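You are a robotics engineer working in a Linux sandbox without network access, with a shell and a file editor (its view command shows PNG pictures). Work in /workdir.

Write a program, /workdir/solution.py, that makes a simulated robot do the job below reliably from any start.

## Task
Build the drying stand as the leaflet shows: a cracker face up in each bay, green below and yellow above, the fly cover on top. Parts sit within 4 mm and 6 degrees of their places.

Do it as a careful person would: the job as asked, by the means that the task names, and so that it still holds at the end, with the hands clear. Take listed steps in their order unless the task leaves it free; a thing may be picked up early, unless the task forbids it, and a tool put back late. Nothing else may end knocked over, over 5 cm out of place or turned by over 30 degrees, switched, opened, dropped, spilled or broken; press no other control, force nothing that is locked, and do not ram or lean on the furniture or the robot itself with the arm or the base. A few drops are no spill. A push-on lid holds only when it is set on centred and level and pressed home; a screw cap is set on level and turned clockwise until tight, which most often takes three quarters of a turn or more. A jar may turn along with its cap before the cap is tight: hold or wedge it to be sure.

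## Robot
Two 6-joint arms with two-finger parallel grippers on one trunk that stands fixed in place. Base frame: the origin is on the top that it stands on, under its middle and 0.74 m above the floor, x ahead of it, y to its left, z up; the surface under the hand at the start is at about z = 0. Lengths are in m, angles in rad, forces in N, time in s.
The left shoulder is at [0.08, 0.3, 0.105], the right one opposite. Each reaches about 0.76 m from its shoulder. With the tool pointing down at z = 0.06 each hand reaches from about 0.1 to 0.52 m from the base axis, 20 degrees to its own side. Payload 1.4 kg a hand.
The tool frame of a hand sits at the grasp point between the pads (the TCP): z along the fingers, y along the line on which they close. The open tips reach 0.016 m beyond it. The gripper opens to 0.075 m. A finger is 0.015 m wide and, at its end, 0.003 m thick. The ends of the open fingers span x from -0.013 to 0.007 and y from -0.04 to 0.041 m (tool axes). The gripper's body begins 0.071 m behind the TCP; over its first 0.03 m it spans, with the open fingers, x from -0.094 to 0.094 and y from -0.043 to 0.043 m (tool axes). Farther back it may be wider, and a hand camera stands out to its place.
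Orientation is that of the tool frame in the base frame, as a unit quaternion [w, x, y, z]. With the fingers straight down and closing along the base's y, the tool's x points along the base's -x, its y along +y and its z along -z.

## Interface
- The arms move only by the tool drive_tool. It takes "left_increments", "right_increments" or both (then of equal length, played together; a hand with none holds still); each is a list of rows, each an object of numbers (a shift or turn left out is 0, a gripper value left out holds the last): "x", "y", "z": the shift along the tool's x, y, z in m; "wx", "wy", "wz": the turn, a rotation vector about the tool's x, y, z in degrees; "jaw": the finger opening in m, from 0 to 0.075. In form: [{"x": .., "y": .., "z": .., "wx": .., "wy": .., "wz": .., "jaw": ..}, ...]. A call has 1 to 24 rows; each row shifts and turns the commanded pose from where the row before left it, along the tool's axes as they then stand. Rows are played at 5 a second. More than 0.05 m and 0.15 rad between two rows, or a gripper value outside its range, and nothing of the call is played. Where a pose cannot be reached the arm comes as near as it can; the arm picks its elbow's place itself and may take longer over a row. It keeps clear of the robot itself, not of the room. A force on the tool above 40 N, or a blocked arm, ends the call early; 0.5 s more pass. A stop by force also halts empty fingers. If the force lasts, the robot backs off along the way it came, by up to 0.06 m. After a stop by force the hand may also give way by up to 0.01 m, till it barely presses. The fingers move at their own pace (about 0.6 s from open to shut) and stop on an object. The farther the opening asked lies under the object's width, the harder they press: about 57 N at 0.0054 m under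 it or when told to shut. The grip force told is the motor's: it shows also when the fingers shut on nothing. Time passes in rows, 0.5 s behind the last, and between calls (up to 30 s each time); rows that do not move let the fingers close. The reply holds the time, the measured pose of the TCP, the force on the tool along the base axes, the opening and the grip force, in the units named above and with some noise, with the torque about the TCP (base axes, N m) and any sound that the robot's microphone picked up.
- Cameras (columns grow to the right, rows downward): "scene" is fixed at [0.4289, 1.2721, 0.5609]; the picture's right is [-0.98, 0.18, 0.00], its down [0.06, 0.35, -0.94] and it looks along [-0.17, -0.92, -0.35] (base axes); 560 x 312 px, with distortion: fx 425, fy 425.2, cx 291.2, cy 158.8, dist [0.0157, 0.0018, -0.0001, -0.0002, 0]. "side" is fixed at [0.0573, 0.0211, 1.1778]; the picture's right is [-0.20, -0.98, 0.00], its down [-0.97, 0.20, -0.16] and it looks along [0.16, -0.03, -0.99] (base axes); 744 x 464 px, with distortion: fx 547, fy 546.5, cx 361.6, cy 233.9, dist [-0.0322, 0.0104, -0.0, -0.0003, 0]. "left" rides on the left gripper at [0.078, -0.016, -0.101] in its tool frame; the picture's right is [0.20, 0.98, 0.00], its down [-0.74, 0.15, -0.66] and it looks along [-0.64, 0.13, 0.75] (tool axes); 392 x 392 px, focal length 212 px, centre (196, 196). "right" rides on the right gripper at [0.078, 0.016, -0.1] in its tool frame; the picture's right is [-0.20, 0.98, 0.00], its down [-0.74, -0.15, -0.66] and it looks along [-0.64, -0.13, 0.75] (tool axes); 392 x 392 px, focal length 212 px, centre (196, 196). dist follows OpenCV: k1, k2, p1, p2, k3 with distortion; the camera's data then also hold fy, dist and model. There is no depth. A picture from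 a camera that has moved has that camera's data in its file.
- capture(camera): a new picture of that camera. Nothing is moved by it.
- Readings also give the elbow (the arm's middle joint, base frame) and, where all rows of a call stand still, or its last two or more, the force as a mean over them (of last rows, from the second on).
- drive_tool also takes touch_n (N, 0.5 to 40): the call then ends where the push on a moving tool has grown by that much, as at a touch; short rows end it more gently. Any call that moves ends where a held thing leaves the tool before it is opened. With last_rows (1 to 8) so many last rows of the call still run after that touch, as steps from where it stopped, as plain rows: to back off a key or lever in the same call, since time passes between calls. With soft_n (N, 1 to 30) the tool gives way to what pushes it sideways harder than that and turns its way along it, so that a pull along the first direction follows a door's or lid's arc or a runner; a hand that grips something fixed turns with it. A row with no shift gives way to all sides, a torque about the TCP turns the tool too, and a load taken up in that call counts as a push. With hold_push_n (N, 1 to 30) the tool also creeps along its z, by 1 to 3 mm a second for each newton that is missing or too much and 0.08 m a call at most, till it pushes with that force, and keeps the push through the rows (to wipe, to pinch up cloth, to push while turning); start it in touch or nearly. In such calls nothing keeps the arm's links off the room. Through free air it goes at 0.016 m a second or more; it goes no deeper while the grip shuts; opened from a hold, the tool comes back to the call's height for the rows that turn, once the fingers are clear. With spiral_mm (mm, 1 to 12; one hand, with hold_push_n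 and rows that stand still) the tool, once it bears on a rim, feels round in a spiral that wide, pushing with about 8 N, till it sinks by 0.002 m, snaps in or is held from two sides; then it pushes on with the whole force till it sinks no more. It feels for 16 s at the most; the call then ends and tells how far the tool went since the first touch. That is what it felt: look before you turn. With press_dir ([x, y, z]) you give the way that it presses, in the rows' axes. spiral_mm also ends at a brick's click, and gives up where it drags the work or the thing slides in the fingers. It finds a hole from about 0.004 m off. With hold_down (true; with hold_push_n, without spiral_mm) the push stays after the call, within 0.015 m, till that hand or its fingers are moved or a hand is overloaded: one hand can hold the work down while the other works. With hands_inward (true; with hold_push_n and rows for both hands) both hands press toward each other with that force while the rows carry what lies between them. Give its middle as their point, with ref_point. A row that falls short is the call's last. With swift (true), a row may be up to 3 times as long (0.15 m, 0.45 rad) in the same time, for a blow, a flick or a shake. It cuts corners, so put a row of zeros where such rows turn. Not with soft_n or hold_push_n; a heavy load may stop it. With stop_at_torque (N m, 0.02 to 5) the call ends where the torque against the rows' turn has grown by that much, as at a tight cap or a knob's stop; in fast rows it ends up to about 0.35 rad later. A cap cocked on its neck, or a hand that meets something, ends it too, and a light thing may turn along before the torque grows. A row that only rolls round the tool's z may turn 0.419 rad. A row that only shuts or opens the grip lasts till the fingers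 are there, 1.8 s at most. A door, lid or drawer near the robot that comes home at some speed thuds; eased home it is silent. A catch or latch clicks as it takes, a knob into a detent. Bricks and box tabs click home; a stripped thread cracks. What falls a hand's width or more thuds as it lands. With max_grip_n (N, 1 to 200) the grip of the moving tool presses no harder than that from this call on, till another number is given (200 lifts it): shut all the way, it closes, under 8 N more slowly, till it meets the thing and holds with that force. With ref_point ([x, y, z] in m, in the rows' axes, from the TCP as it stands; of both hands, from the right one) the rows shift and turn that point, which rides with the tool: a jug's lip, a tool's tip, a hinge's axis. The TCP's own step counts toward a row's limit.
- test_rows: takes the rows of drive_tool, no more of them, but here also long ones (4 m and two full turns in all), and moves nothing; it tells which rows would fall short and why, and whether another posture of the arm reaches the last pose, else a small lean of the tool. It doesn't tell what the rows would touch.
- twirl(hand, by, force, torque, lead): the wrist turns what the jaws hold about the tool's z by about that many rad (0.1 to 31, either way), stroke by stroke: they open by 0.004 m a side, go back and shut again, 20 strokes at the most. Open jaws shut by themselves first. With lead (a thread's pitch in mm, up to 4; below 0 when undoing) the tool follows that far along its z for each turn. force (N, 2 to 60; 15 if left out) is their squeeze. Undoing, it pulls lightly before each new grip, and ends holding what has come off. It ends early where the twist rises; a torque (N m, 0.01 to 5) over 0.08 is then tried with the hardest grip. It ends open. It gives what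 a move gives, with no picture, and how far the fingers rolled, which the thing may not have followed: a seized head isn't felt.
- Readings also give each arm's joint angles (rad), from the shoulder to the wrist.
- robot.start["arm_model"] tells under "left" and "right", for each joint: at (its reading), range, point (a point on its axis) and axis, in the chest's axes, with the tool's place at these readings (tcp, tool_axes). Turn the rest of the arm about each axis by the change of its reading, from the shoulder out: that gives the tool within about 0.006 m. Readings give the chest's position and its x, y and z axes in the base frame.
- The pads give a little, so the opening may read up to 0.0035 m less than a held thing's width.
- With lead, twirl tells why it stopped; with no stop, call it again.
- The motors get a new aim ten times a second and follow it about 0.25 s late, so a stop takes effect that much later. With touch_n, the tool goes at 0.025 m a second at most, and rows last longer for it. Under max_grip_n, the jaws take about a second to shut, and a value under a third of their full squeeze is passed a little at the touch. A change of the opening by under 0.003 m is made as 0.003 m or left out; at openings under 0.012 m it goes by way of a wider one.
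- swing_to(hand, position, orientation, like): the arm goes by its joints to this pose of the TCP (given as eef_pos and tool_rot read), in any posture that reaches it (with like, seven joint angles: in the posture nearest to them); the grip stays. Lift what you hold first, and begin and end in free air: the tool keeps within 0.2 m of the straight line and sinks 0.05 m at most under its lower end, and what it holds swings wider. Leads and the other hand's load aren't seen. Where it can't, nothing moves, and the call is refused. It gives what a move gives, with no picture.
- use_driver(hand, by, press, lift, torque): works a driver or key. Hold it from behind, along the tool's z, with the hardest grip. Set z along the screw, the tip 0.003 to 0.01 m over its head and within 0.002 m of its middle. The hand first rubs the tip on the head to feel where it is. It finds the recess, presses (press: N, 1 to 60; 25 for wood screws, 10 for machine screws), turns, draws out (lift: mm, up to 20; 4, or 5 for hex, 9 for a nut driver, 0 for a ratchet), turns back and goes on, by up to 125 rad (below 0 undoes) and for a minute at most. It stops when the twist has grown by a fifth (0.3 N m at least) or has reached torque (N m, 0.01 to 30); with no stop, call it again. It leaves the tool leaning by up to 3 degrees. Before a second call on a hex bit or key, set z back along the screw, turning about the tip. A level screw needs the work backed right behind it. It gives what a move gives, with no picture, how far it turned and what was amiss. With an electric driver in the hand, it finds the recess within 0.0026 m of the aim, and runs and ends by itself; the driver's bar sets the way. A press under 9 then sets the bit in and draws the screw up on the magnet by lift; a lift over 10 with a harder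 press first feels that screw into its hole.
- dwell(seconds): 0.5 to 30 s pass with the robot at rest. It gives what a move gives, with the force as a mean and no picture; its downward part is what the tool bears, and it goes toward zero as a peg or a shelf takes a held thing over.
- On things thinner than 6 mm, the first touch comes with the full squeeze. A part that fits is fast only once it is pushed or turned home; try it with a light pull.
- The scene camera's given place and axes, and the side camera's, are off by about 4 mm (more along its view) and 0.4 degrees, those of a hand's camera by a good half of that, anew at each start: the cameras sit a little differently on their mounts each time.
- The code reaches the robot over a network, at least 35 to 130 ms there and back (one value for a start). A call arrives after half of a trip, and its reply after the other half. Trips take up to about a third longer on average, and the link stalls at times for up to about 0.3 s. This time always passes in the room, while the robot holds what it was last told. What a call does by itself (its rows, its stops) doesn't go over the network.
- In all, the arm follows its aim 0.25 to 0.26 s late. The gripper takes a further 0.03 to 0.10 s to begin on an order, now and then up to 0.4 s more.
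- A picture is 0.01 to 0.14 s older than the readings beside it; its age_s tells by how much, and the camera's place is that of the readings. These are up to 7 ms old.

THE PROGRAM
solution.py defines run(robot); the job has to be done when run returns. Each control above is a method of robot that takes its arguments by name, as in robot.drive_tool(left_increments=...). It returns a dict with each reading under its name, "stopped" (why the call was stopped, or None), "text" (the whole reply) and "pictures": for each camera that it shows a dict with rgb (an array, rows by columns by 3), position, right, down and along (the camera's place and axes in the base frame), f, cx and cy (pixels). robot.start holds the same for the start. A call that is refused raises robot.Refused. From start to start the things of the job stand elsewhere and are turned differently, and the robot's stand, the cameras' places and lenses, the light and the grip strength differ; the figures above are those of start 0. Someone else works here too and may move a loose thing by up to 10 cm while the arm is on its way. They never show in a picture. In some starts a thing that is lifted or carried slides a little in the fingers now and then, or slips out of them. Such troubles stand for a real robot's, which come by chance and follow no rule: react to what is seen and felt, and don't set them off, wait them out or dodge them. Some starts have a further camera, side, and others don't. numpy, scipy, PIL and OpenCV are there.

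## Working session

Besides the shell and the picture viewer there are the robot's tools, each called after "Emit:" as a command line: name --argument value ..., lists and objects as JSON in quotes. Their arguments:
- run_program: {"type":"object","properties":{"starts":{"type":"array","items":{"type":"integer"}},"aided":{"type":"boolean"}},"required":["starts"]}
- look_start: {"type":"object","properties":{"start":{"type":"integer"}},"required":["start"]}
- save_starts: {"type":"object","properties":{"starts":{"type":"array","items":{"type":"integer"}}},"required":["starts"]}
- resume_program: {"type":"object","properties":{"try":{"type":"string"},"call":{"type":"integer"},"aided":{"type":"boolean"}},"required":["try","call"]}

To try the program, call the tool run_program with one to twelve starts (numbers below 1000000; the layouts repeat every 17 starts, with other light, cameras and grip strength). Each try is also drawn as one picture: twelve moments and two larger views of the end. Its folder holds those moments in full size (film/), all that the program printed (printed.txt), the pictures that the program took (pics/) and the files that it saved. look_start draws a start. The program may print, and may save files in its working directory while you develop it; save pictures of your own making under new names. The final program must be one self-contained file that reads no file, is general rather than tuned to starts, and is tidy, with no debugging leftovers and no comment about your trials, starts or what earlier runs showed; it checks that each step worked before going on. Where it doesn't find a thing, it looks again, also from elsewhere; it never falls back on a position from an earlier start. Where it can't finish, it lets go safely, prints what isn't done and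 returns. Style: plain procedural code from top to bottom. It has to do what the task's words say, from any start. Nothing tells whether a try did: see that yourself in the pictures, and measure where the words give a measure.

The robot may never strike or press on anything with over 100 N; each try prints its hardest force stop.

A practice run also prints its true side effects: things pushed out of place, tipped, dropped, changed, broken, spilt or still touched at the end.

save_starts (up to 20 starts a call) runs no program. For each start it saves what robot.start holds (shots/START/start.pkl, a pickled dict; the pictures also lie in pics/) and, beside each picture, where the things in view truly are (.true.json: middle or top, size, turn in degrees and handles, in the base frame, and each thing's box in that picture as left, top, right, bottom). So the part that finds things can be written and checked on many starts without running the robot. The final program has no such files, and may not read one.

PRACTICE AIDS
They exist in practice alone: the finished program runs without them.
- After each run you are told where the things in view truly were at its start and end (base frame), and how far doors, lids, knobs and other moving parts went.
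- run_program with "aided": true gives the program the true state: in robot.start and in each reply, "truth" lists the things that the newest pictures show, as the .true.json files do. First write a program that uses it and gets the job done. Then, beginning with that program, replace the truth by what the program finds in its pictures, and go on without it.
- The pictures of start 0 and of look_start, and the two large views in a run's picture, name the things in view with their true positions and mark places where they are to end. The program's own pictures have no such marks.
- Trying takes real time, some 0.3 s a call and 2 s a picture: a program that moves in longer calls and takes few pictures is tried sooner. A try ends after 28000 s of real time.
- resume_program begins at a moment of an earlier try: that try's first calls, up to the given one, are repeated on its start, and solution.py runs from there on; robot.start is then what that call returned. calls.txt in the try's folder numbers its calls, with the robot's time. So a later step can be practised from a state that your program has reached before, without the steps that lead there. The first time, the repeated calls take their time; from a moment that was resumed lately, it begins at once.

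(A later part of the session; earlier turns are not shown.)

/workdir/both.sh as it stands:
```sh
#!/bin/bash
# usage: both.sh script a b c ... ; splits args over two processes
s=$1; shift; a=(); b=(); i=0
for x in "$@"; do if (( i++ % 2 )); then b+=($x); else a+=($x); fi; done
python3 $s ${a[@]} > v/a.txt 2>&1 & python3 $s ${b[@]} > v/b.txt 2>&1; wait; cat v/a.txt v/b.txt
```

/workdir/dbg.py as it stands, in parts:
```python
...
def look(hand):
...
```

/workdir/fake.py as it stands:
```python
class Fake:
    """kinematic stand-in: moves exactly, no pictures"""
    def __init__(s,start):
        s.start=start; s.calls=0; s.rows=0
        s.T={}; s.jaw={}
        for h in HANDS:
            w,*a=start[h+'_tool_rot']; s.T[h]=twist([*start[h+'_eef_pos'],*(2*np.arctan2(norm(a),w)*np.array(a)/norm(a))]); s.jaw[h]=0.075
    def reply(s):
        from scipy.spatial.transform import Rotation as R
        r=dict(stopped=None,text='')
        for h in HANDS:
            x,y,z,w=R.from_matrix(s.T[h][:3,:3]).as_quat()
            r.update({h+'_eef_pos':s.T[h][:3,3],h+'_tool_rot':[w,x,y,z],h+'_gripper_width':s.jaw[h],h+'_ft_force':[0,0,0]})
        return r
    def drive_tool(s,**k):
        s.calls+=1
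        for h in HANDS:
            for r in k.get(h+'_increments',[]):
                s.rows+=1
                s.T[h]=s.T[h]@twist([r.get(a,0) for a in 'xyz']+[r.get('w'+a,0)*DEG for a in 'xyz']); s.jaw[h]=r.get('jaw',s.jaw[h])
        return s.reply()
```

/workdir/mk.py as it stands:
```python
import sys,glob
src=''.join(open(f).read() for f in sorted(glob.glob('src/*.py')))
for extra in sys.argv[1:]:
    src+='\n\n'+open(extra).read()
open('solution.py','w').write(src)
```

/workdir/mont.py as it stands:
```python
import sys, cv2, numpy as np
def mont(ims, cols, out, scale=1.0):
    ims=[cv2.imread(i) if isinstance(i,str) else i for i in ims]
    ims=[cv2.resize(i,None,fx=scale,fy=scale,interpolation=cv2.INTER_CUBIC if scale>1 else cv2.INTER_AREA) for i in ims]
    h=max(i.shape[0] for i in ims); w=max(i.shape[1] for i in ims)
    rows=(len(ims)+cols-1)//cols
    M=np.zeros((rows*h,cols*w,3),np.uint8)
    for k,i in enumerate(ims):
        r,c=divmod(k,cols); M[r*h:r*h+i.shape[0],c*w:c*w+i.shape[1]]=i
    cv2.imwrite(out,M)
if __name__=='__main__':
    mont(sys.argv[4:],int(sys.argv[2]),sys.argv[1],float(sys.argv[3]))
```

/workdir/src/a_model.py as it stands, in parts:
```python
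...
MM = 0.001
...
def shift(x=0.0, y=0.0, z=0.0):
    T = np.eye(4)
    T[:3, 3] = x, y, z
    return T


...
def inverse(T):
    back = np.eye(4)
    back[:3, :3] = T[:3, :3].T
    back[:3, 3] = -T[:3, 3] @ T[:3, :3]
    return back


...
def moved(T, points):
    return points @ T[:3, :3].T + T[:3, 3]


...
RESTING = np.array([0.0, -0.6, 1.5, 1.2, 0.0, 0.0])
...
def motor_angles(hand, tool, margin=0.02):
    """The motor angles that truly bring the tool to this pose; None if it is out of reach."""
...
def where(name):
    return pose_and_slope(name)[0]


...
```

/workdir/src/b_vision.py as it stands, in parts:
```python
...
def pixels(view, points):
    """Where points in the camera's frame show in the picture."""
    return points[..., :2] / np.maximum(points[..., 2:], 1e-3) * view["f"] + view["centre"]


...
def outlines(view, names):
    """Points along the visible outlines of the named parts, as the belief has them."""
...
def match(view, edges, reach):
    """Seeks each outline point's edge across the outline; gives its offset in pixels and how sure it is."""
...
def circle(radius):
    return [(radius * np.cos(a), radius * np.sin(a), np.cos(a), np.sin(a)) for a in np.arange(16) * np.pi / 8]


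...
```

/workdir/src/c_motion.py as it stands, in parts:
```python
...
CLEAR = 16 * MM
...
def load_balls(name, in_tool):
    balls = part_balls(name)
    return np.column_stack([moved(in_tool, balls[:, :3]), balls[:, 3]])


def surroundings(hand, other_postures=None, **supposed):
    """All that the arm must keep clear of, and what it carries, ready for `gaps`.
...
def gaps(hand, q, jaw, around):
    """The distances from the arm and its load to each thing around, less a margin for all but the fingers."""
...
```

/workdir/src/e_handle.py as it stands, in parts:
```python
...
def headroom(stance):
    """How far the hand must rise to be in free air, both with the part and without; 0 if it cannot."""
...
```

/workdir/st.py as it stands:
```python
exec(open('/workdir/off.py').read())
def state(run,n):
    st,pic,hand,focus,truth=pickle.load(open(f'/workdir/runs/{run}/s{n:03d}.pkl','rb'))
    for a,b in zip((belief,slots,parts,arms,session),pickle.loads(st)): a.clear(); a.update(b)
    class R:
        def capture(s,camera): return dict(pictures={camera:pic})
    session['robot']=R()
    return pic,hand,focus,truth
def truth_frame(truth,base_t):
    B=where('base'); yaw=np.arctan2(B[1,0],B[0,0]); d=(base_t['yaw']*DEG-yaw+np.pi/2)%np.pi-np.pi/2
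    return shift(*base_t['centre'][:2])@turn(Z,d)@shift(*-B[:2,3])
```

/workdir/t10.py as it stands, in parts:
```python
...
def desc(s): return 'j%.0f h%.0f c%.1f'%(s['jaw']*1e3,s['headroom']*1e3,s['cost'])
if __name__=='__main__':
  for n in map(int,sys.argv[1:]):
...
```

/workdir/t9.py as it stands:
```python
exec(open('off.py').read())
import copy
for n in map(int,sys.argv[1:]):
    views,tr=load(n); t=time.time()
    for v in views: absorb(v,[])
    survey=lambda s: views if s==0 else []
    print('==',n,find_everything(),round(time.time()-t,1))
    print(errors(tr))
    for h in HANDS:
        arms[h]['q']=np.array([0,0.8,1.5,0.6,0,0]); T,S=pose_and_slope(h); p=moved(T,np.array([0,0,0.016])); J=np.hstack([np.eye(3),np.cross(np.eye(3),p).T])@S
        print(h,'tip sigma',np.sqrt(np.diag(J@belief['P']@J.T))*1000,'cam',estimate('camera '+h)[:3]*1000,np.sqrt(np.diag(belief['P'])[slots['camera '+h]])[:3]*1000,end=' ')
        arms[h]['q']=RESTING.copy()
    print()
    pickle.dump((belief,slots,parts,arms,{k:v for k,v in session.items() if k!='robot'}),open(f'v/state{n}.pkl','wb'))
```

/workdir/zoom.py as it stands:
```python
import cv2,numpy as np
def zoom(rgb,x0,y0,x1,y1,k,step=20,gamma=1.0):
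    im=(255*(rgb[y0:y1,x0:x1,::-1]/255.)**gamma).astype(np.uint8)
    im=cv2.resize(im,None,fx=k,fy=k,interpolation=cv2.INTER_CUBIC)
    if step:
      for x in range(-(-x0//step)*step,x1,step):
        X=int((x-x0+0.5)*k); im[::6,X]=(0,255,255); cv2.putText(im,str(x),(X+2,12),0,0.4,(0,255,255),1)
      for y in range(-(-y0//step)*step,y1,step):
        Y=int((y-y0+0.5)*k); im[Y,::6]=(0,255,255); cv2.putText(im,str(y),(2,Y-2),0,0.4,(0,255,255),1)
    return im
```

```bash
cd /workdir && cat > ed.py <<'E'
def sub(f,a,b):
    f='/workdir/src/'+[x for x in __import__('os').listdir('/workdir/src') if x.startswith(f)][0]
    s=open(f).read(); assert s.count(a)==1,(f,s.count(a),a); open(f,'w').write(s.replace(a,b))
E
python3 - <<'E'
from ed import sub
sub('c','to_itself.min() + 5 * MM,','2.5 * (to_itself.min() + 5 * MM),')
sub('e','''def headroom(stance):
    """How far the hand must rise to be in free air, both with the part and without; 0 if it cannot."""
    if "headroom" not in stance:
        hand, name, jaw, stance["headroom"] = stance["hand"], stance["name"], stance["jaw"], 0
        loaded = dict(surroundings(hand, [RESTING], **{name: None}), load=load_balls(name, inverse(stance["grasp"])))
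        for height in np.arange(0.015, 0.15, 0.01):
            q = motor_angles(hand, shift(z=height) @ stance["pose"] @ stance["grasp"], 0.05)
            gap = -1 if q is None else gaps(hand, q, jaw, stance["around"]).min()
            if gap < 0.8 * MM:
                break
            if height > 0.04 and gap > CLEAR and gaps(hand, q, jaw, loaded).min() > CLEAR:
                stance["headroom"] = height
                break
    return stance["headroom"]
''','''def airiness(stance):
    """The gap that the hand gains by rising straight up, with the part and without. Notes that "headroom"."""
    if "headroom" not in stance:
        hand, name, jaw = stance["hand"], stance["name"], stance["jaw"]
        loaded = dict(surroundings(hand, [RESTING], **{name: None}), load=load_balls(name, inverse(stance["grasp"])))
        stance.update(headroom=0, airiness=0)
        for height in np.arange(0.015, 0.15, 0.01):
            q = motor_angles(hand, shift(z=height) @ stance["pose"] @ stance["grasp"], 0.04)
            gap = -1 if q is None else gaps(hand, q, jaw, stance["around"]).min()
            if gap < 0.8 * MM or stance["airiness"] > CLEAR:
                break
            gap = min(gap, gaps(hand, q, jaw, loaded).min())
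            if height > 0.03 and gap > stance["airiness"] - 0.5 * MM:
                stance.update(headroom=height, airiness=min(gap, 0.4 * height))
    return stance["airiness"]
''')
sub('e','''    for _, take, leave in sorted(pairs, key=lambda pair: pair[0]):
        if headroom(take) and headroom(leave):
            return take, leave
''','''    for need, (_, take, leave) in product((CLEAR, 9 * MM, 5 * MM), sorted(pairs, key=lambda pair: pair[0])):
        if airiness(take) > need and airiness(leave) > need:
            return take, leave
''')
sub('e','''        if max(beside, abs(above)) < tolerance:''','''        if beside < tolerance and abs(above) < tolerance + 0.7 * MM:''')
E
./both.sh t9.py 0 2 3 6 8 10 11 13 15 2>&1 | cut -c1-420; ./both.sh t10.py 2 10 6 15 | cut -c1-900
```

```text
== 0 [] 14.1
base(13,-2,0 y-0.2) holder(1,1,0 y-0.0) post 0(0,1,-0 t0/0) post 1(0,1,-0 t0/0) post 2(0,1,-0 t0/0) post 3(-0,1,-0 t0/0) purple(-1,0,0 y-0.5) red(-2,0,0 y-0.8) board(0,0,0 y0.3) cover(0,-0,0 y-0.6) green 0(0,1,0 t0/0) green 1(0,1,0 t13/13) green 2(2,0,-0 t14/15) yellow 0(-0,2,0 t0/0) yellow 1(1,-0,0 t0/0) yellow 2(0,-0,-0 t12/12)
left tip sigma [1.941 1.914 1.085] cam [-1.593  0.836  0.788] [0.624 0.567 0.751] right tip sigma [2.513 1.986 1.244] cam [ 0.697 -3.542 -1.622] [0.71  0.685 0.808] 
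== 3 [] 13.6
base(-3,4,0 y-0.3) holder(0,-1,0 y0.3) post 0(1,-1,-0 t0/0) post 1(0,-0,-0 t0/0) post 2(0,-1,-0 t0/0) post 3(0,-1,-0 t0/0) purple(1,-0,0 y0.4) red(2,-1,0 y-0.2) board(-0,1,0 y-0.3) cover(0,1,0 y0.2) green 0(-1,-1,0 t0/0) green 1(-1,0,0 t0/0) green 2(-1,1,0 t13/13) yellow 0(-0,-0,0 t0/0) yellow 1(-1,0,0 t0/0) yellow 2(0,1,0 t0/0)
left tip sigma [2.328 1.958 1.277] cam [ 1.129 -0.488  1.077] [0.637 0.646 0.818] right tip sigma [2.129 1.869 1.092] cam [-3.902 -0.902 -1.16 ] [0.679 0.587 0.611] 
== 8 [] 13.8
base(-5,-1,0 y-0.0) holder(0,0,0 y-0.2) post 0(0,-0,-0 t0/0) post 1(0,0,-0 t0/0) post 2(1,0,-0 t0/0) post 3(0,0,-0 t0/0) purple(-1,-0,0 y-0.2) red(-1,-1,0 y-0.3) board(1,0,0 y0.0) cover(0,0,0 y-0.1) green 0(2,-1,0 t0/0) green 1(-0,-0,0 t11/12) green 2(-0,-0,0 t0/0) yellow 0(1,0,0 t0/0) yellow 1(2,0,-0 t12/12) yellow 2(2,0,0 t0/0)
left tip sigma [1.992 1.846 0.933] cam [-0.862  0.385 -4.041] [0.583 0.493 0.65 ] right tip sigma [2.576 1.957 1.289] cam [-0.848 -2.557 -1.135] [0.732 0.708 0.813] 
== 11 [] 13.8
base(-1,2,0 y-0.1) holder(0,-0,0 y-0.0) post 0(-0,-1,-0 t0/0) post 1(0,-1,-0 t0/0) post 2(0,0,-0 t0/0) post 3(0,0,-0 t0/0) purple(0,-1,0 y-0.1) red(-0,-1,0 y-0.0) board(0,0,0 y-0.5) cover(-0,-0,0 y0.5) green 0(-1,-0,0 t10/9) green 1(-1,-0,0 t0/0) green 2(-0,-2,0 t0/0) yellow 0(-1,-1,-0 t10/10) yellow 1(-1,-1,0 t0/0) yellow 2(0,-0,0 t0/0)
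left tip sigma [1.96  1.862 0.978] cam [ 0.424 -2.507 -4.339] [0.613 0.503 0.668] right tip sigma [2.547 1.944 1.266] cam [-1.594  0.874 -3.594] [0.719 0.682 0.834] 
== 15 [] 13.0
base(-1,2,0 y-0.1) holder(1,1,0 y0.2) post 0(1,0,-0 t0/0) post 1(-0,0,-0 t0/0) post 2(1,-0,-0 t0/0) post 3(1,0,-0 t0/0) purple(-0,-0,0 y-0.4) red(-1,-0,0 y-0.5) board(1,0,0 y-0.1) cover(-0,-0,0 y-0.1) green 0(0,0,0 t0/0) green 1(1,0,0 t0/0) green 2(2,0,-0 t12/12) yellow 0(0,-0,0 t0/0) yellow 1(2,-1,0 t0/0) yellow 2(1,0,0 t0/0)
left tip sigma [2.334 1.971 1.293] cam [-1.984  0.26  -1.696] [0.636 0.638 0.866] right tip sigma [2.135 1.856 1.066] cam [-2.13  -2.148  1.369] [0.671 0.556 0.598] 
== 2 [] 13.9
base(9,3,0 y0.3) holder(-0,-0,0 y0.5) post 0(-0,-1,-0 t0/0) post 1(-0,-1,-0 t0/0) post 2(-1,-1,-0 t0/0) post 3(-1,-1,-0 t0/0) purple(1,-2,0 y0.0) red(0,-2,0 y0.4) board(-1,0,0 y-0.2) cover(1,1,0 y-0.0) green 0(0,-0,0 t0/0) green 1(-1,0,0 t0/0) green 2(-2,-0,1 t14/14) yellow 0(-0,-1,0 t0/0) yellow 1(-1,-1,0 t0/0) yellow 2(0,-0,-1 t14/14)
left tip sigma [2.41  2.016 1.439] cam [-1.076  0.692  1.088] [0.656 0.619 0.945] right tip sigma [2.113 1.988 1.244] cam [-3.69  -2.017  0.679] [0.751 0.629 0.689] 
== 6 [] 13.6
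base(4,6,0 y0.8) holder(1,-1,0 y0.8) post 0(2,-1,-0 t0/0) post 1(1,-1,-0 t0/0) post 2(1,-1,-0 t0/0) post 3(0,-1,-0 t0/0) purple(3,0,0 y0.6) red(5,1,0 y0.7) board(-2,2,0 y0.5) cover(1,2,0 y0.8) green 0(-2,-2,0 t0/0) green 1(-4,1,0 t16/16) green 2(-3,2,0 t16/16) yellow 0(-2,-1,0 t0/0) yellow 1(-1,1,0 t0/0) yellow 2(-1,1,0 t0/0)
left tip sigma [2.341 1.937 1.35 ] cam [1.233 0.869 1.824] [0.647 0.66  0.886] right tip sigma [2.114 1.825 1.114] cam [-2.746 -0.383  1.336] [0.683 0.574 0.618] 
== 10 [] 12.9
base(-9,4,0 y0.3) holder(0,-2,0 y0.7) post 0(1,-1,-0 t0/0) post 1(1,-1,-0 t0/0) post 2(0,-1,-0 t0/0) post 3(-0,-1,-0 t0/0) purple(3,-0,0 y0.8) red(5,-1,0 y0.8) board(-2,1,0 y0.6) cover(1,1,0 y0.2) green 0(-3,-2,0 t0/0) green 1(-2,3,0 t0/0) green 2(-4,-0,0 t0/0) yellow 0(-1,-2,0 t0/0) yellow 1(1,-2,0 t0/0) yellow 2(-0,1,-0 t15/15)
left tip sigma [1.897 1.924 0.973] cam [-2.106  2.055 -2.801] [0.567 0.501 0.644] right tip sigma [2.747 2.049 1.386] cam [-0.392 -0.981 -3.52 ] [0.723 0.733 0.912] 
== 13 [] 13.9
base(-0,1,0 y-0.6) holder(-0,0,0 y0.2) post 0(-0,0,-0 t0/0) post 1(-0,1,-0 t0/0) post 2(-0,1,-0 t0/0) post 3(1,1,-0 t0/0) purple(-1,0,0 y-0.2) red(-2,-0,0 y-0.7) board(1,-1,0 y0.4) cover(-1,-1,0 y-0.6) green 0(-1,1,0 t0/0) green 1(-0,-0,0 t0/0) green 2(-1,1,0 t0/0) yellow 0(-0,2,0 t0/0) yellow 1(1,-1,-0 t12/12) yellow 2(2,-0,-0 t15/15)
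left tip sigma [1.893 1.971 1.011] cam [ 0.233 -0.281  0.868] [0.597 0.48  0.683] right tip sigma [2.738 2.111 1.515] cam [ 0.732 -1.107  1.74 ] [0.793 0.751 1.027] 
== 2
  post 3 r l-15 j40 h65 c0.2 > j40 h65 c0.2  1s;  post 2 l l-22 j40 h65 c0.3 > j40 h65 c0.2  1s;  post 1 r l-15 j40 h65 c0.3 > j40 h65 c0.3  0s;  post 0 r l-7 j40 h45 c0.6 > j40 h65 c0.3  0s;  purple r l-7 j26 h45 c1.3 > j26 h95 c0.9  0s;  green 1 r l-7 j75 h45 c1.4 > j62 h45 c2.1  1s;  green 0 l l-30 j75 h45 c0.9 > j62 h45 c2.0  1s;  green 2 r l-30 j75 h45 c1.5 > j62 h45 c2.3  1s;  red r l-15 j26 h45 c1.3 > j26 h45 c1.0  0s;  yellow 0 r l-15 j75 h45 c0.8 > j62 h45 c2.0  1s;  yellow 1 r l-22 j75 h45 c0.8 > j62 h45 c1.9  1s;  yellow 2 r l-15 j75 h85 c1.3 > j62 h45 c2.1  1s;  cover r l-30 j48 h45 c0.6 > j48 h45 c0.7  0s;
== 6
  post 3 r l-15 j40 h65 c0.2 > j40 h65 c0.2  1s;  post 2 l l-22 j40 h65 c0.3 > j40 h65 c0.2  1s;  post 1 r l-15 j40 h65 c0.3 > j40 h65 c0.3  1s;  post 0 r l-15 j40 h65 c0.3 > j40 h65 c0.3  0s;  purple r l-7 j26 h45 c1.3 > j26 h95 c0.9  0s;  green 0 r l0 j75 h45 c0.8 > j62 h45 c2.1  1s;  green 1 l l-30 j75 h45 c1.1 > j62 h45 c2.0  1s;  green 2 l l-15 j75 h55 c1.4 > j62 h45 c2.2  1s;  red r l-22 j26 h45 c1.3 > j26 h45 c1.0  0s;  yellow 0 r l-15 j75 h45 c0.8 > j62 h45 c2.0  1s;  yellow 2 r l-30 j75 h45 c1.5 > j62 h45 c2.0  1s;  yellow 1 l l-30 j75 h45 c1.5 > j62 h45 c2.1  1s;  cover r l-38 j48 h45 c0.7 > j48 h45 c0.8  0s;
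== 10
  post 3 l l15 j40 h65 c0.2 > j40 h65 c0.2  1s;  post 0 l l15 j40 h65 c0.2 > j40 h65 c0.2  1s;  post 2 l l15 j40 h65 c0.2 > j40 h65 c0.2  1s;  post 1 l l15 j40 h65 c0.2 > j40 h65 c0.2  1s;  purple l l-7 j26 h45 c1.5 > j26 h95 c0.9  0s;  green 1 l l-30 j75 h45 c0.9 > j62 h45 c2.3  1s;  green 0 l l-15 j75 h45 c0.9 > j62 h45 c1.9  1s;  green 2 l l-7 j75 h45 c1.4 > j62 h45 c2.1  1s;  red r l-38 j26 h45 c1.5 > j26 h45 c1.2  0s;  yellow 2 l l-22 j75 h45 c0.6 > j62 h45 c2.0  1s;  yellow 1 l l-15 j75 h45 c0.8 > j62 h45 c1.9  1s;  yellow 0 l l30 j68 h35 c1.8 > j62 h35 c4.8  1s;  cover r l-52 j48 h45 c1.0 > j48 h45 c1.0  0s;
== 15
  post 3 l l-22 j40 h65 c0.3 > j40 h65 c0.2  1s;  post 2 r l7 j40 h65 c0.2 > j40 h65 c0.2  1s;  post 1 r l-15 j40 h65 c0.3 > j40 h65 c0.3  1s;  post 0 r l-15 j40 h65 c0.3 > j40 h65 c0.2  0s;  purple r l-7 j26 h45 c1.3 > j26 h95 c0.9  0s;  green 0 r l-7 j75 h45 c0.8 > j62 h45 c2.1  1s;  green 2 l l-45 j75 h45 c1.2 > j62 h45 c2.3  1s;  green 1 l l-15 j75 h45 c1.4 > j62 h45 c2.2  1s;  red r l-15 j26 h45 c1.3 > j26 h45 c1.0  0s;  yellow 0 r l-15 j75 h45 c0.8 > j62 h45 c2.0  1s;  yellow 1 l l-38 j75 h45 c1.0 > j62 h45 c2.1  1s;  yellow 2 r l-22 j75 h45 c1.4 > j62 h45 c2.0  1s;  cover r l-30 j48 h45 c0.6 > j48 h45 c0.8  0s;
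```

```bash
cd /workdir && python3 mk.py dbg.py && df -h /workdir | tail -1 && du -sh runs/007_start0
```

```text
/dev/vda        252G  2.2G   79G   3% /
315M	runs/007_start0
```

Emit:
run_program --starts '[18,19,21,27]' --aided true

```text
start 18: the program ran to its end; ended at 899 s after 740 calls; force stops 0; side effects: none; picture: runs/008_start18/film.png
truly, at the start (base frame, m): drying stand base middle [0.331, -0.044, 0.014], turned -91.0 degrees; bamboo post middle [0.193, 0.031, 0.069], turned -85.0 degrees; bamboo post middle [0.198, -0.024, 0.069], turned -85.0 degrees; bamboo post middle [0.203, -0.078, 0.069], turned -85.0 degrees; bamboo post middle [0.209, -0.133, 0.069], turned -85.0 degrees; purple net frame middle [0.375, -0.266, 0.008], turned 1.0 degrees; small green cracker middle [0.239, 0.282, 0.014], turned 105.0 degrees; small green cracker middle [0.119, 0.108, 0.006], turned 103.0 degrees; small green cracker middle [0.577, 0.282, 0.006], turned 35.0 degrees; red net frame middle [0.428, -0.48, 0.008], turned -136.0 degrees; small yellow cracker middle [0.348, 0.276, 0.014], turned -36.0 degrees; small yellow cracker middle [0.365, 0.184, 0.014], turned 14.0 degrees; small yellow cracker middle [0.457, 0.13, 0.011], turned -158.0 degrees; white fly cover middle [0.478, -0.04, 0.026], turned -90.0 degrees; pink cracker sleeve middle [0.411, 0.393, 0.063], turned -90.0 degrees; cracker board middle [0.362, 0.227, 0.004], turned -86.0 degrees
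truly, at the end (base frame, m): drying stand base middle [0.331, -0.044, 0.014], turned -91.0 degrees; bamboo post middle [0.364, 0.086, 0.072], turned -46.0 degrees; bamboo post middle [0.306, 0.087, 0.072], turned -1.0 degrees; bamboo post middle [0.299, -0.174, 0.072], turned -106.0 degrees; bamboo post middle [0.357, -0.176, 0.072], turned -106.0 degrees; purple net frame middle [0.333, -0.044, 0.064], turned 89.0 degrees; small green cracker middle [0.334, 0.034, 0.066], turned 44.0 degrees; small green cracker middle [0.331, -0.122, 0.066], turned 27.0 degrees; small green cracker middle [0.333, -0.044, 0.066], turned -41.0 degrees; red net frame middle [0.331, -0.044, 0.12], turned -91.0 degrees; small yellow cracker middle [0.331, -0.044, 0.122], turned -112.0 degrees; small yellow cracker middle [0.334, 0.033, 0.122], turned -47.0 degrees; small yellow cracker middle [0.33, -0.121, 0.122], turned -118.0 degrees; white fly cover middle [0.331, -0.045, 0.154], turned -92.0 degrees; pink cracker sleeve middle [0.411, 0.393, 0.063], turned -90.0 degrees; blue tin top middle [0.283, 0.434, 0.026], turned -90.0 degrees
The drying stand is built.
real 850 s, cpu 90 s, 275 looks

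start 19: the program ran to its end; ended at 831 s after 626 calls; force stops 0; side effects: none; picture: runs/008_start19/film.png
truly, at the start (base frame, m): drying stand base middle [0.286, -0.19, 0.014], turned -90.0 degrees; bamboo post middle [0.142, -0.094, 0.069], turned -92.0 degrees; bamboo post middle [0.14, -0.149, 0.069], turned -92.0 degrees; bamboo post middle [0.138, -0.204, 0.069], turned -92.0 degrees; bamboo post middle [0.137, -0.259, 0.069], turned -92.0 degrees; purple net frame middle [0.139, -0.462, 0.008], turned 16.0 degrees; small green cracker middle [0.241, 0.165, 0.012], turned 4.0 degrees; small green cracker middle [0.219, 0.049, 0.014], turned -4.0 degrees; small green cracker middle [0.502, 0.084, 0.006], turned 91.0 degrees; red net frame middle [0.34, -0.644, 0.008], turned 2.0 degrees; small yellow cracker middle [0.114, 0.01, 0.006], turned -155.0 degrees; small yellow cracker middle [0.077, 0.126, 0.006], turned -178.0 degrees; small yellow cracker middle [0.402, -0.023, 0.013], turned 114.0 degrees; white fly cover middle [0.431, -0.195, 0.026], turned -90.0 degrees; green cracker sleeve middle [0.361, 0.325, 0.063], turned -90.0 degrees; green cracker sleeve middle [0.443, 0.325, 0.063], turned -90.0 degrees
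truly, at the end (base frame, m): drying stand base middle [0.286, -0.19, 0.014], turned -90.0 degrees; bamboo post middle [0.315, -0.321, 0.072], turned -165.0 degrees; bamboo post middle [0.315, -0.059, 0.072], turned -60.0 degrees; bamboo post middle [0.257, -0.321, 0.072], turned 165.0 degrees; bamboo post middle [0.257, -0.059, 0.072], turned -91.0 degrees; purple net frame middle [0.285, -0.19, 0.064], turned 90.0 degrees; small green cracker middle [0.287, -0.112, 0.066], turned 37.0 degrees; small green cracker middle [0.285, -0.268, 0.066], turned -4.0 degrees; small green cracker middle [0.285, -0.189, 0.066], turned 76.0 degrees; red net frame middle [0.286, -0.189, 0.12], turned 90.0 degrees; small yellow cracker middle [0.288, -0.189, 0.122], turned 160.0 degrees; small yellow cracker middle [0.287, -0.266, 0.122], turned 124.0 degrees; small yellow cracker middle [0.287, -0.112, 0.122], turned 57.0 degrees; white fly cover middle [0.287, -0.19, 0.154], turned -89.0 degrees; green cracker sleeve middle [0.361, 0.325, 0.063], turned -90.0 degrees; pink cracker sleeve middle [0.361, 0.243, 0.063], turned -90.0 degrees
The drying stand is built.
real 773 s, cpu 81 s, 246 looks

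start 21: the program ran to its end; ended at 217 s after 150 calls; force stops 0; side effects: dry post is still touched; picture: runs/008_start21/film.png
truly, at the start (base frame, m): drying stand base middle [0.345, -0.049, 0.014], turned -89.0 degrees; bamboo post middle [0.234, 0.018, 0.069], turned -105.0 degrees; bamboo post middle [0.22, -0.035, 0.069], turned -105.0 degrees; bamboo post middle [0.206, -0.088, 0.069], turned -105.0 degrees; bamboo post middle [0.191, -0.142, 0.069], turned -105.0 degrees; purple net frame middle [0.289, -0.282, 0.008], turned -9.0 degrees; small green cracker middle [0.247, 0.29, 0.013], turned -82.0 degrees; small green cracker middle [0.355, 0.258, 0.014], turned -14.0 degrees; small green cracker middle [0.445, 0.309, 0.014], turned -130.0 degrees; red net frame middle [0.478, -0.479, 0.008], turned 29.0 degrees; small yellow cracker middle [0.107, 0.104, 0.006], turned -173.0 degrees; small yellow cracker middle [0.363, 0.172, 0.014], turned 16.0 degrees; small yellow cracker middle [0.461, 0.154, 0.014], turned -102.0 degrees; white fly cover middle [0.478, -0.04, 0.026], turned -90.0 degrees; pink cracker sleeve middle [0.411, 0.393, 0.063], turned -90.0 degrees; cracker board middle [0.359, 0.215, 0.004], turned -84.0 degrees
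truly, at the end (base frame, m): drying stand base middle [0.345, -0.049, 0.014], turned -89.0 degrees; bamboo post middle [0.371, 0.082, 0.072], turned -88.0 degrees; bamboo post middle [0.281, -0.304, 0.349], turned 93.0 degrees; bamboo post middle [0.206, -0.089, 0.069], turned -105.0 degrees; bamboo post middle [0.377, -0.179, 0.072], turned -149.0 degrees; purple net frame middle [0.289, -0.282, 0.008], turned -9.0 degrees; small green cracker middle [0.247, 0.29, 0.013], turned -82.0 degrees; small green cracker middle [0.355, 0.258, 0.014], turned -14.0 degrees; small green cracker middle [0.445, 0.309, 0.014], turned -130.0 degrees; red net frame middle [0.478, -0.479, 0.008], turned 29.0 degrees; small yellow cracker middle [0.107, 0.104, 0.006], turned -173.0 degrees; small yellow cracker middle [0.363, 0.172, 0.014], turned 16.0 degrees; small yellow cracker middle [0.461, 0.154, 0.014], turned -102.0 degrees; white fly cover middle [0.478, -0.04, 0.026], turned -90.0 degrees; pink cracker sleeve middle [0.411, 0.393, 0.063], turned -90.0 degrees; blue tin top middle [0.283, 0.434, 0.026], turned -90.0 degrees
Not done: a post part is not in its place, nor are those that follow it.
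real 198 s, cpu 28 s, 58 looks

start 27: the program ran to its end; ended at 883 s after 685 calls; force stops 0; side effects: none; picture: runs/008_start27/film.png
truly, at the start (base frame, m): drying stand base middle [0.347, 0.169, 0.014], turned -92.0 degrees; bamboo post middle [0.233, 0.223, 0.069], turned -90.0 degrees; bamboo post middle [0.233, 0.168, 0.069], turned -90.0 degrees; bamboo post middle [0.233, 0.113, 0.069], turned -90.0 degrees; bamboo post middle [0.233, 0.058, 0.069], turned -90.0 degrees; purple net frame middle [0.354, -0.083, 0.008], turned 2.0 degrees; small green cracker middle [0.142, 0.411, 0.006], turned -17.0 degrees; small green cracker middle [0.289, 0.485, 0.014], turned -76.0 degrees; small green cracker middle [0.573, 0.419, 0.006], turned -55.0 degrees; red net frame middle [0.342, -0.27, 0.008], turned -29.0 degrees; small yellow cracker middle [0.157, 0.26, 0.006], turned -11.0 degrees; small yellow cracker middle [0.148, 0.093, 0.006], turned -126.0 degrees; small yellow cracker middle [0.483, 0.353, 0.013], turned -154.0 degrees; white fly cover middle [0.473, 0.156, 0.026], turned -89.0 degrees; cracker board middle [0.356, 0.422, 0.004], turned -90.0 degrees; post holder middle [0.233, 0.141, 0.01], turned -90.0 degrees
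truly, at the end (base frame, m): drying stand base middle [0.347, 0.169, 0.014], turned -92.0 degrees; bamboo post middle [0.38, 0.299, 0.072], turned -62.0 degrees; bamboo post middle [0.323, 0.301, 0.072], turned -47.0 degrees; bamboo post middle [0.313, 0.039, 0.072], turned -92.0 degrees; bamboo post middle [0.371, 0.037, 0.072], turned -92.0 degrees; purple net frame middle [0.347, 0.168, 0.064], turned -92.0 degrees; small green cracker middle [0.349, 0.167, 0.066], turned -64.0 degrees; small green cracker middle [0.351, 0.246, 0.066], turned 118.0 degrees; small green cracker middle [0.345, 0.09, 0.066], turned -122.0 degrees; red net frame middle [0.346, 0.17, 0.12], turned 88.0 degrees; small yellow cracker middle [0.35, 0.25, 0.122], turned 32.0 degrees; small yellow cracker middle [0.346, 0.168, 0.122], turned -158.0 degrees; small yellow cracker middle [0.344, 0.091, 0.122], turned -172.0 degrees; white fly cover middle [0.499, 0.167, 0.026], turned -90.0 degrees; cracker board middle [0.356, 0.422, 0.004], turned -90.0 degrees; post holder middle [0.233, 0.141, 0.01], turned -90.0 degrees
The right arm was stopped: stopped in row 5 (right hand): the held thing left the tool; the commanded pose is now the measured one
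Not done: a cover part is not in its place, nor are those that follow it.
real 833 s, cpu 94 s, 270 looks
```

```bash
cd /workdir && tail -22 runs/008_start21/log.txt | cut -c1-200; echo; tail -32 runs/008_start27/log.txt | cut -c1-200; for s in 18 19 27; do echo $s; grep "search\|False\|FAILED\|misplace\|SOUND" runs/008_start$s/log.txt | cut -c1-110 | tr '\n' ';' | sed 's/cpu[0-9.]*//g; s/<< misplacement//g'; echo; done
```

```text
130 t186 << plan_move  -> True cpu0.8
130 t186 >> take post 2 right lean15 spin5 jaw40 room65 q(1.3,0.2,1.8,1.2,0.2,-1.3)
131 t190 << travel l(0.0,-0.6,1.5,1.2,0.0,0.0) -> True cpu0.0
134 t199 << travel r(1.3,0.2,1.6,1.4,0.2,-1.3) -> True cpu0.3
135 t200 << set_jaw r 40 -> 40.3/0N 40.3/0N cpu0.0
136 t200 look 52 r post 2 28/0.66 d(0.5,-0.2,-0.0) r(0.0,0.0,0.0) truth[0.22, -0.035, 0.069] err(-0.1,0.3,-0.0) tilt 0.2/0 absent 
137 t201   glide r by (1.8,-1.2,-24.4) err (0.1,0.1,1.0) (-0.09,-0.23,0.15) F (-0,-1,-0) jaw 40.3 
138 t201 look 53 r post 2 33/0.69 d(-0.1,-0.0,-0.0) r(0.0,0.0,0.0) truth[0.22, -0.035, 0.069] err(-0.2,0.2,-0.0) tilt 0.2/0 absent 
139 t202   glide r by (0.4,-0.9,-27.5) err (-0.1,-0.7,2.3) (0.29,-0.17,0.24) F (-1,-0,1) jaw 40.3 
140 t202 look 54 r post 2 42/0.71 d(-0.0,-0.0,-0.0) r(0.0,0.0,-0.0) truth[0.22, -0.035, 0.069] err(-0.2,0.1,-0.0) tilt 0.2/0 absent 
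141 t204   glide r by (0.5,0.1,-16.7) err (0.3,1.0,-1.2) (0.04,-0.08,0.16) F (0,2,2) jaw 40.3 
142 t205   glide r by (-0.3,-1.0,1.2) err (0.3,0.1,-1.1) (-0.21,-0.13,0.11) F (0,-0,-0) jaw 40.3 
143 t205 look 55 r post 2 50/0.74 d(0.0,0.0,0.0) r(0.0,0.0,-0.0) truth[0.22, -0.035, 0.069] err(-0.2,0.1,-0.0) tilt 0.2/0 absent 
144 t207 << set_jaw r 0 -> 40.3/0N 13.1/27N cpu0.0
145 t208   glide r by (0.0,0.0,12.0) err (-0.2,-0.1,-2.8) (-0.23,0.07,0.07) F (-1,-0,-0) jaw 13.1 
146 t211   glide r by (0.0,0.0,56.0) err (0.1,0.1,0.5) (0.01,-0.01,-0.08) F (-0,3,1) jaw 13.0 
147 t211 look 56 r post 2 24/0.43 d(0.5,0.4,0.1) r(0.1,0.1,-0.1) truth[0.22, -0.035, 0.134] err(-0.0,-0.0,0.8) tilt 0.1/0 absent post 2 24/0.43
148 t211 look 57 r post 2 18/0.60 d(0.0,0.1,-0.1) r(0.0,0.0,-0.0) truth[0.22, -0.035, 0.134] err(0.1,0.1,0.7) tilt 0.1/0 absent post 2 18/0.60
149 t211 look 58 r post 2 17/0.59 d(0.0,-0.0,-0.1) r(0.0,0.0,0.0) truth[0.22, -0.035, 0.134] err(0.1,0.0,0.7) tilt 0.1/0 absent post 2 17/0.59
149 t211 << take post 2 right lean15 spin5 jaw40 room65 q(1.3,0.2,1.8,1.2,0.2,-1.3) -> False cpu1.3
149 t211 << install ['post 1', 'post 2'] -> None cpu2.1
150 t217 << travel r(0.0,-0.6,1.5,1.2,0.0,0.0) -> True cpu0.0

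663 t847 << travel r(0.8,0.9,0.5,1.2,-0.2,-1.4) -> True cpu0.0
664 t847 look 265 r cover - d(0.0,0.0,0.0) r(0.0,0.0,0.0) truth[0.473, 0.156, 0.026] err(-464.2,-158.5,-1000.0) tilt 0.0/0 yaw88.8 absent 
665 t853 << travel r(0.0,-0.6,1.5,1.2,0.0,0.0) -> True cpu0.0
665 t853 << look_for cover -> True cpu0.4
665 t853 << search cover -> True cpu2.9
665 t853 << plan_move  -> True cpu0.3
665 t853 >> take cover right lean-52 spin0 jaw48 room45 q(0.7,0.9,1.0,0.5,-0.7,-0.6)
666 t858 << travel r(0.7,0.9,0.8,0.7,-0.7,-0.6) -> True cpu0.0
667 t859 << set_jaw r 48 -> 62.1/0N 48.1/0N cpu0.0
668 t859 look 266 r cover 71/0.69 d(-0.6,-0.3,0.0) r(0.0,0.0,0.8) truth[0.473, 0.156, 0.026] err(0.4,-3.4,0.0) tilt 0.0/0 yaw0.8 absent 
669 t861   glide r by (-6.6,4.0,-20.6) err (1.1,-1.2,2.3) (-0.00,0.12,0.02) F (-1,-0,-0) jaw 48.1 
670 t861 look 267 r cover 68/0.69 d(-0.3,-0.2,0.0) r(0.0,0.0,-0.1) truth[0.473, 0.156, 0.026] err(0.0,-3.5,0.0) tilt 0.0/0 yaw0.7 absent post 3 28/0.57,red 78/0.52
671 t862   glide r by (-2.0,0.5,-12.2) err (-1.4,-2.3,-7.2) (-0.55,0.78,0.23) F (-1,0,-1) jaw 48.1 
672 t864   glide r by (1.4,2.3,7.2) err (-0.7,0.2,-1.6) (0.16,-0.02,0.01) F (-0,-0,-1) jaw 48.1 
673 t864 look 268 r cover 66/0.55 d(-0.1,-0.1,0.0) r(0.0,0.0,-0.1) truth[0.473, 0.156, 0.026] err(-0.1,-3.6,0.0) tilt 0.0/0 yaw0.6 absent post 2 23/0.50,red 64/0.48
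674 t865   glide r by (-0.6,-0.8,-12.6) err (0.4,1.0,4.3) (0.36,-0.37,0.22) F (2,1,-1) jaw 48.1 
675 t866   glide r by (-0.4,-1.0,-4.3) err (0.1,0.2,2.2) (0.18,-0.33,0.13) F (1,1,1) jaw 48.1 
676 t867   glide r by (-0.1,-0.2,-2.2) err (-0.5,0.2,1.9) (0.17,0.16,-0.16) F (-0,0,0) jaw 48.1 
677 t868   glide r by (0.5,-0.2,-1.9) err (0.2,0.7,2.0) (0.31,0.02,-0.23) F (1,0,1) jaw 48.1 
678 t869   glide r by (-0.2,-0.7,-2.0) err (-0.2,0.2,0.3) (-0.00,0.06,0.10) F (-2,-1,0) jaw 48.1 
679 t869 look 269 r cover 68/0.59 d(0.0,-0.5,0.0) r(0.0,0.0,-0.0) truth[0.473, 0.156, 0.026] err(-0.1,-4.1,0.0) tilt 0.0/0 yaw0.5 absent post 3 19/0.59,purple 93/0.31,red 50/0.58
680 t872 << set_jaw r 0 -> 62.1/0N 22.7/21N cpu0.0
681 t873   glide r by (0.0,0.0,12.0) err (-2.3,-1.6,-7.6) (-0.61,0.76,0.12) F (-0,-1,-1) jaw 22.7 
682 t875   glide r by (0.0,0.0,36.0) err (-1.0,-0.0,1.5) (0.03,-0.04,-0.02) F (-2,-2,-2) jaw 22.7 
683 t875 look 270 r cover 81/0.94 d(0.2,3.7,0.9) r(0.1,0.2,-0.3) truth[0.469, 0.153, 0.068] err(0.4,0.7,0.7) tilt 1.1/1 yaw0.4 absent red 98/0.46
683 t875 << take cover right lean-52 spin0 jaw48 room45 q(0.7,0.9,1.0,0.5,-0.7,-0.6) -> True cpu1.7
683 t875 >> leave cover right lean-52 spin12 jaw48 room45 q(0.9,0.5,1.2,0.6,-0.5,-0.4)
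684 t878 STOPPED stopped in row 5 (right hand): the held thing left the tool; the commanded pose is now the measured one
684 t878 << travel r(0.9,0.5,1.0,0.8,-0.5,-0.4) -> False cpu0.1
684 t878 << leave cover right lean-52 spin12 jaw48 room45 q(0.9,0.5,1.2,0.6,-0.5,-0.4) -> False cpu0.1
684 t878 << install ['cover'] -> None cpu5.8
685 t883 << travel r(0.0,-0.6,1.5,1.2,0.0,0.0) -> True cpu0.0
18
88 t144  post 3 -> (1.4,0.3) ;138 t199  post 0 -> (1.0,0.3) ;186 t253  post 2 -> (1.0,0.0) ;195 t269 << take post 1 right lean15 spin4 jaw40 room65 q(1.3,0.0,2.0,1.2,0.2,-1.4) -> False ;195 t269 >> search holder;201 t283 << search holder -> True ;270 t348  post 1 -> (0.3,0.2) ;352 t430  purple -> (1.1,0.1) ;399 t483  green 0 -> (0.2,0.1) ;443 t537  green 1 -> (0.2,0.2) ;495 t600  green 2 -> (1.3,0.2) ;549 t658  red -> (0.4,0.3) ;596 t717  yellow 0 -> (1.2,0.2) ;646 t780  yellow 2 -> (1.2,0.2) ;689 t832  yellow 1 -> (0.7,0.2) ;738 t890  cover -> (0.6,1.8) ;
19
76 t139  post 3 -> (0.5,0.4) ;125 t193  post 2 -> (0.7,0.2) ;167 t247  post 1 -> (0.7,0.1) ;211 t300  post 0 -> (1.0,0.3) ;272 t372  purple -> (1.3,0.5) ;314 t423  green 1 -> (1.1,0.1) ;356 t475  green 0 -> (1.1,0.0) ;402 t540  green 2 -> (1.0,0.2) ;454 t603  red -> (0.6,0.4) ;498 t662  yellow 1 -> (0.9,0.4) ;542 t720  yellow 0 -> (1.1,0.3) ;584 t774  yellow 2 -> (0.8,0.3) ;624 t823  cover -> (1.5,0.7) ;
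27
79 t133  post 3 -> (1.4,0.2) ;129 t193  post 0 -> (1.0,0.1) ;174 t245  post 2 -> (0.7,0.2) ;222 t300  post 1 -> (1.2,0.2) ;301 t376  purple -> (0.8,0.7) ;345 t426  green 1 -> (0.4,0.5) ;386 t480  green 0 -> (1.1,0.5) ;430 t538  green 2 -> (0.1,0.4) ;476 t594  red -> (1.1,0.7) ;518 t647  yellow 2 -> (0.7,0.2) ;564 t703  yellow 1 -> (0.6,0.2) ;564 t703 << plan_move  -> False ;604 t752  yellow 0 -> (216.1,0.2) ;645 t801  yellow 0 -> (1.8,0.1) ;651 t813 << take cover right lean-52 spin0 jaw48 room45 q(0.7,0.9,1.0,0.5,-0.7,-0.6) -> False ;651 t813 >> search cover;659 t834 << look_for cover -> False ;665 t853 << search cover -> True ;684 t878 << travel r(0.9,0.5,1.0,0.8,-0.5,-0.4) -> False ;684 t878 << leave cover right lean-52 spin12 jaw48 room45 q(0.9,0.5,1.2,0.6,-0.5,-0.4) -> False ;
```

```bash
cd /workdir && grep -n "" runs/008_start18/log.txt | grep -A14 ">> take post 1" | head -16 | cut -c1-200;  grep -A8 ">> take cover" runs/008_start27/log.txt | head -9 | cut -c1-200; python3 mont.py v/m.png 3 0.66 runs/008_start21/o055.jpg runs/008_start21/o056.jpg runs/008_start27/o261.jpg runs/008_start27/o266.jpg runs/008_start27/o269.jpg runs/008_start27/o270.jpg
```

```text
221:186 t253 >> take post 1 right lean15 spin4 jaw40 room65 q(1.3,0.0,2.0,1.2,0.2,-1.4)
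222:187 t257 << travel l(0.0,-0.6,1.5,1.2,0.0,0.0) -> True cpu0.0
223:190 t265 << travel r(1.3,-0.0,1.8,1.4,0.2,-1.4) -> True cpu0.3
224:191 t266 << set_jaw r 40 -> 40.4/0N 40.4/0N cpu0.0
225:192 t266 look 71 r post 1 27/0.67 d(0.2,-0.3,0.0) r(0.0,-0.0,0.0) truth[0.204, -0.078, 0.069] err(-1.0,-1.5,-0.0) tilt 0.1/0 absent 
226:193 t267   glide r by (0.8,2.1,-24.4) err (-0.2,0.6,0.6) (-0.40,0.35,0.13) F (-0,-1,0) jaw 40.4 
227:194 t267 look 72 r post 1 32/0.60 d(-0.1,0.0,-0.0) r(0.0,-0.0,0.0) truth[0.204, -0.078, 0.069] err(-1.0,-1.5,-0.0) tilt 0.2/0 absent post 1 32/0.60
228:195 t269   glide r by (0.0,-1.3,24.4) err (-1.5,-1.5,-3.6) (-0.47,0.29,0.13) F (-0,2,0) jaw 40.4 
229:195 t269 << take post 1 right lean15 spin4 jaw40 room65 q(1.3,0.0,2.0,1.2,0.2,-1.4) -> False cpu0.5
230:195 t269 >> search holder
231:196 t272 << travel l(-0.6,0.1,1.6,1.0,0.5,-1.5) -> True cpu0.0
232:197 t272 look 73 l post 1 - d(-0.0,0.0,0.0) r(-0.0,-0.0,-0.0) truth[0.204, -0.078, 0.069] err(-237.4,74.4,-1000.0) tilt 0.2/0 absent 
233:198 t276 << travel l(0.0,-0.6,1.5,1.2,0.0,0.0) -> True cpu0.0
234:199 t278 << travel r(1.4,-0.1,1.8,1.4,0.3,-0.9) -> True cpu0.0
235:200 t278 look 74 r post 1 - d(-0.0,0.0,0.0) r(-0.0,0.0,-0.0) truth[0.204, -0.078, 0.069] err(-237.5,74.4,-1000.0) tilt 0.2/0 absent 
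--
645 t801 >> take cover right lean-52 spin0 jaw48 room45 q(0.7,0.9,1.0,0.5,-0.7,-0.6)
646 t806 << travel l(0.0,-0.6,1.5,1.2,0.0,0.0) -> True cpu0.0
648 t811 << travel r(0.7,0.9,0.8,0.7,-0.7,-0.6) -> True cpu0.1
649 t812 << set_jaw r 48 -> 62.1/0N 48.1/0N cpu0.0
650 t812 look 261 r cover 67/0.49 d(0.0,0.0,0.0) r(0.0,0.0,-0.0) truth[0.473, 0.156, 0.026] err(0.2,1.2,0.0) tilt 0.0/0 yaw0.1 absent red 88/0.55,cover 67/0.49
651 t813   glide r by (1.8,-2.8,2.7) err (-2.0,1.0,-3.4) (-0.25,0.26,0.25) F (-1,-0,-1) jaw 48.1 
651 t813 << take cover right lean-52 spin0 jaw48 room45 q(0.7,0.9,1.0,0.5,-0.7,-0.6) -> False cpu0.4
651 t813 >> search cover
652 t818 << travel l(0.1,0.4,1.1,1.4,0.6,-1.5) -> True cpu0.0
```

View /workdir/v/m.png

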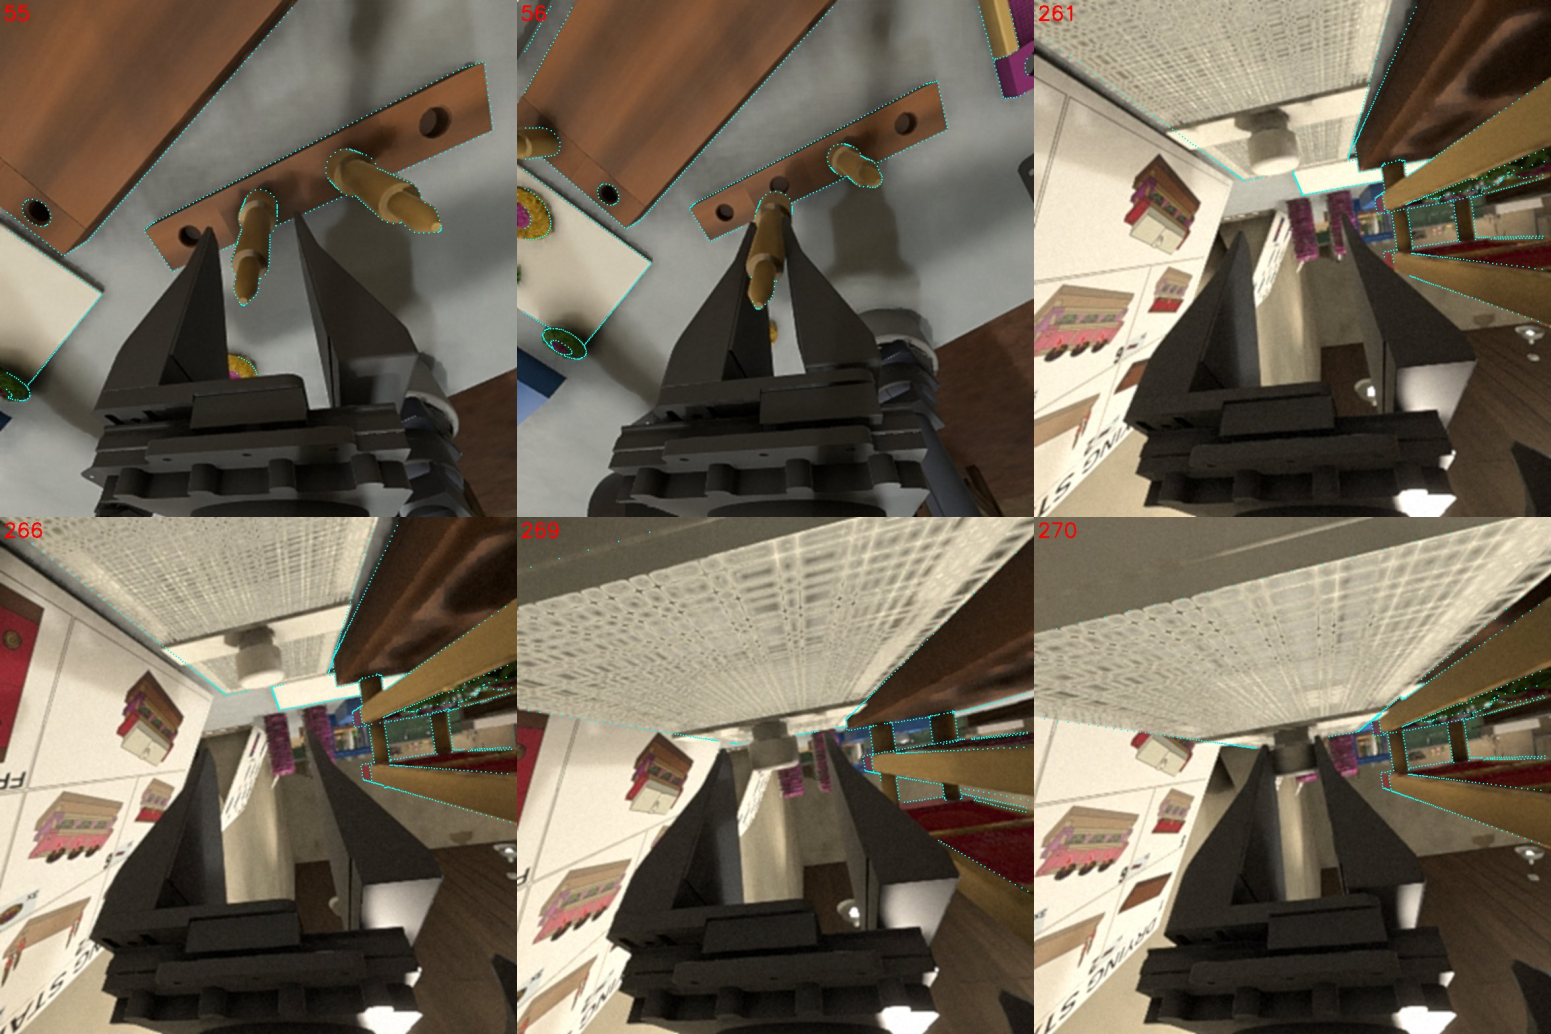

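```bash
cd /workdir && cat > t16.py <<'E'
exec(open('st.py').read())
from zoom import zoom
ims=[]
def show(run,n,name=None,k=6,half=42,z=0.05):
    pic,hand,focus,truth=state(run,n); v=look(hand); name=name or focus
    c=pixels(v,moved(inverse(v['pose'])@where(name),np.array([0,0,z]))).astype(int); x0,y0=np.clip(c-half,0,392-2*half)
    im=zoom(pic['rgb'],x0,y0,x0+2*half,y0+2*half,k,0)
    e=outlines(v,[name]); off,sure=match(v,e,np.full(len(e['px']),2.5))
    for p,o,s in zip(e['px'],off,sure):
        cv2.circle(im,tuple(((p-[x0,y0]+0.5)*k).astype(int).tolist()),1,(0,255,0) if s>0.3 and abs(o)<1.3 else (0,255,255) if s>0.3 else (0,0,255),-1)
    cv2.putText(im,'%d %.2f'%(n,v['verdict'].get(name,(0,0))[1]),(3,20),0,.7,(255,0,0),2); ims.append(im)
if __name__=='__main__':
    show('008_start21',56); show('008_start21',52); show('008_start18',72); show('008_start27',261,z=.04); show('008_start18',268,z=.04); show('008_start19',239,z=.04)
    mont(ims,3,'v/m.png')
E
python3 t16.py
```

```text
(no output)
```

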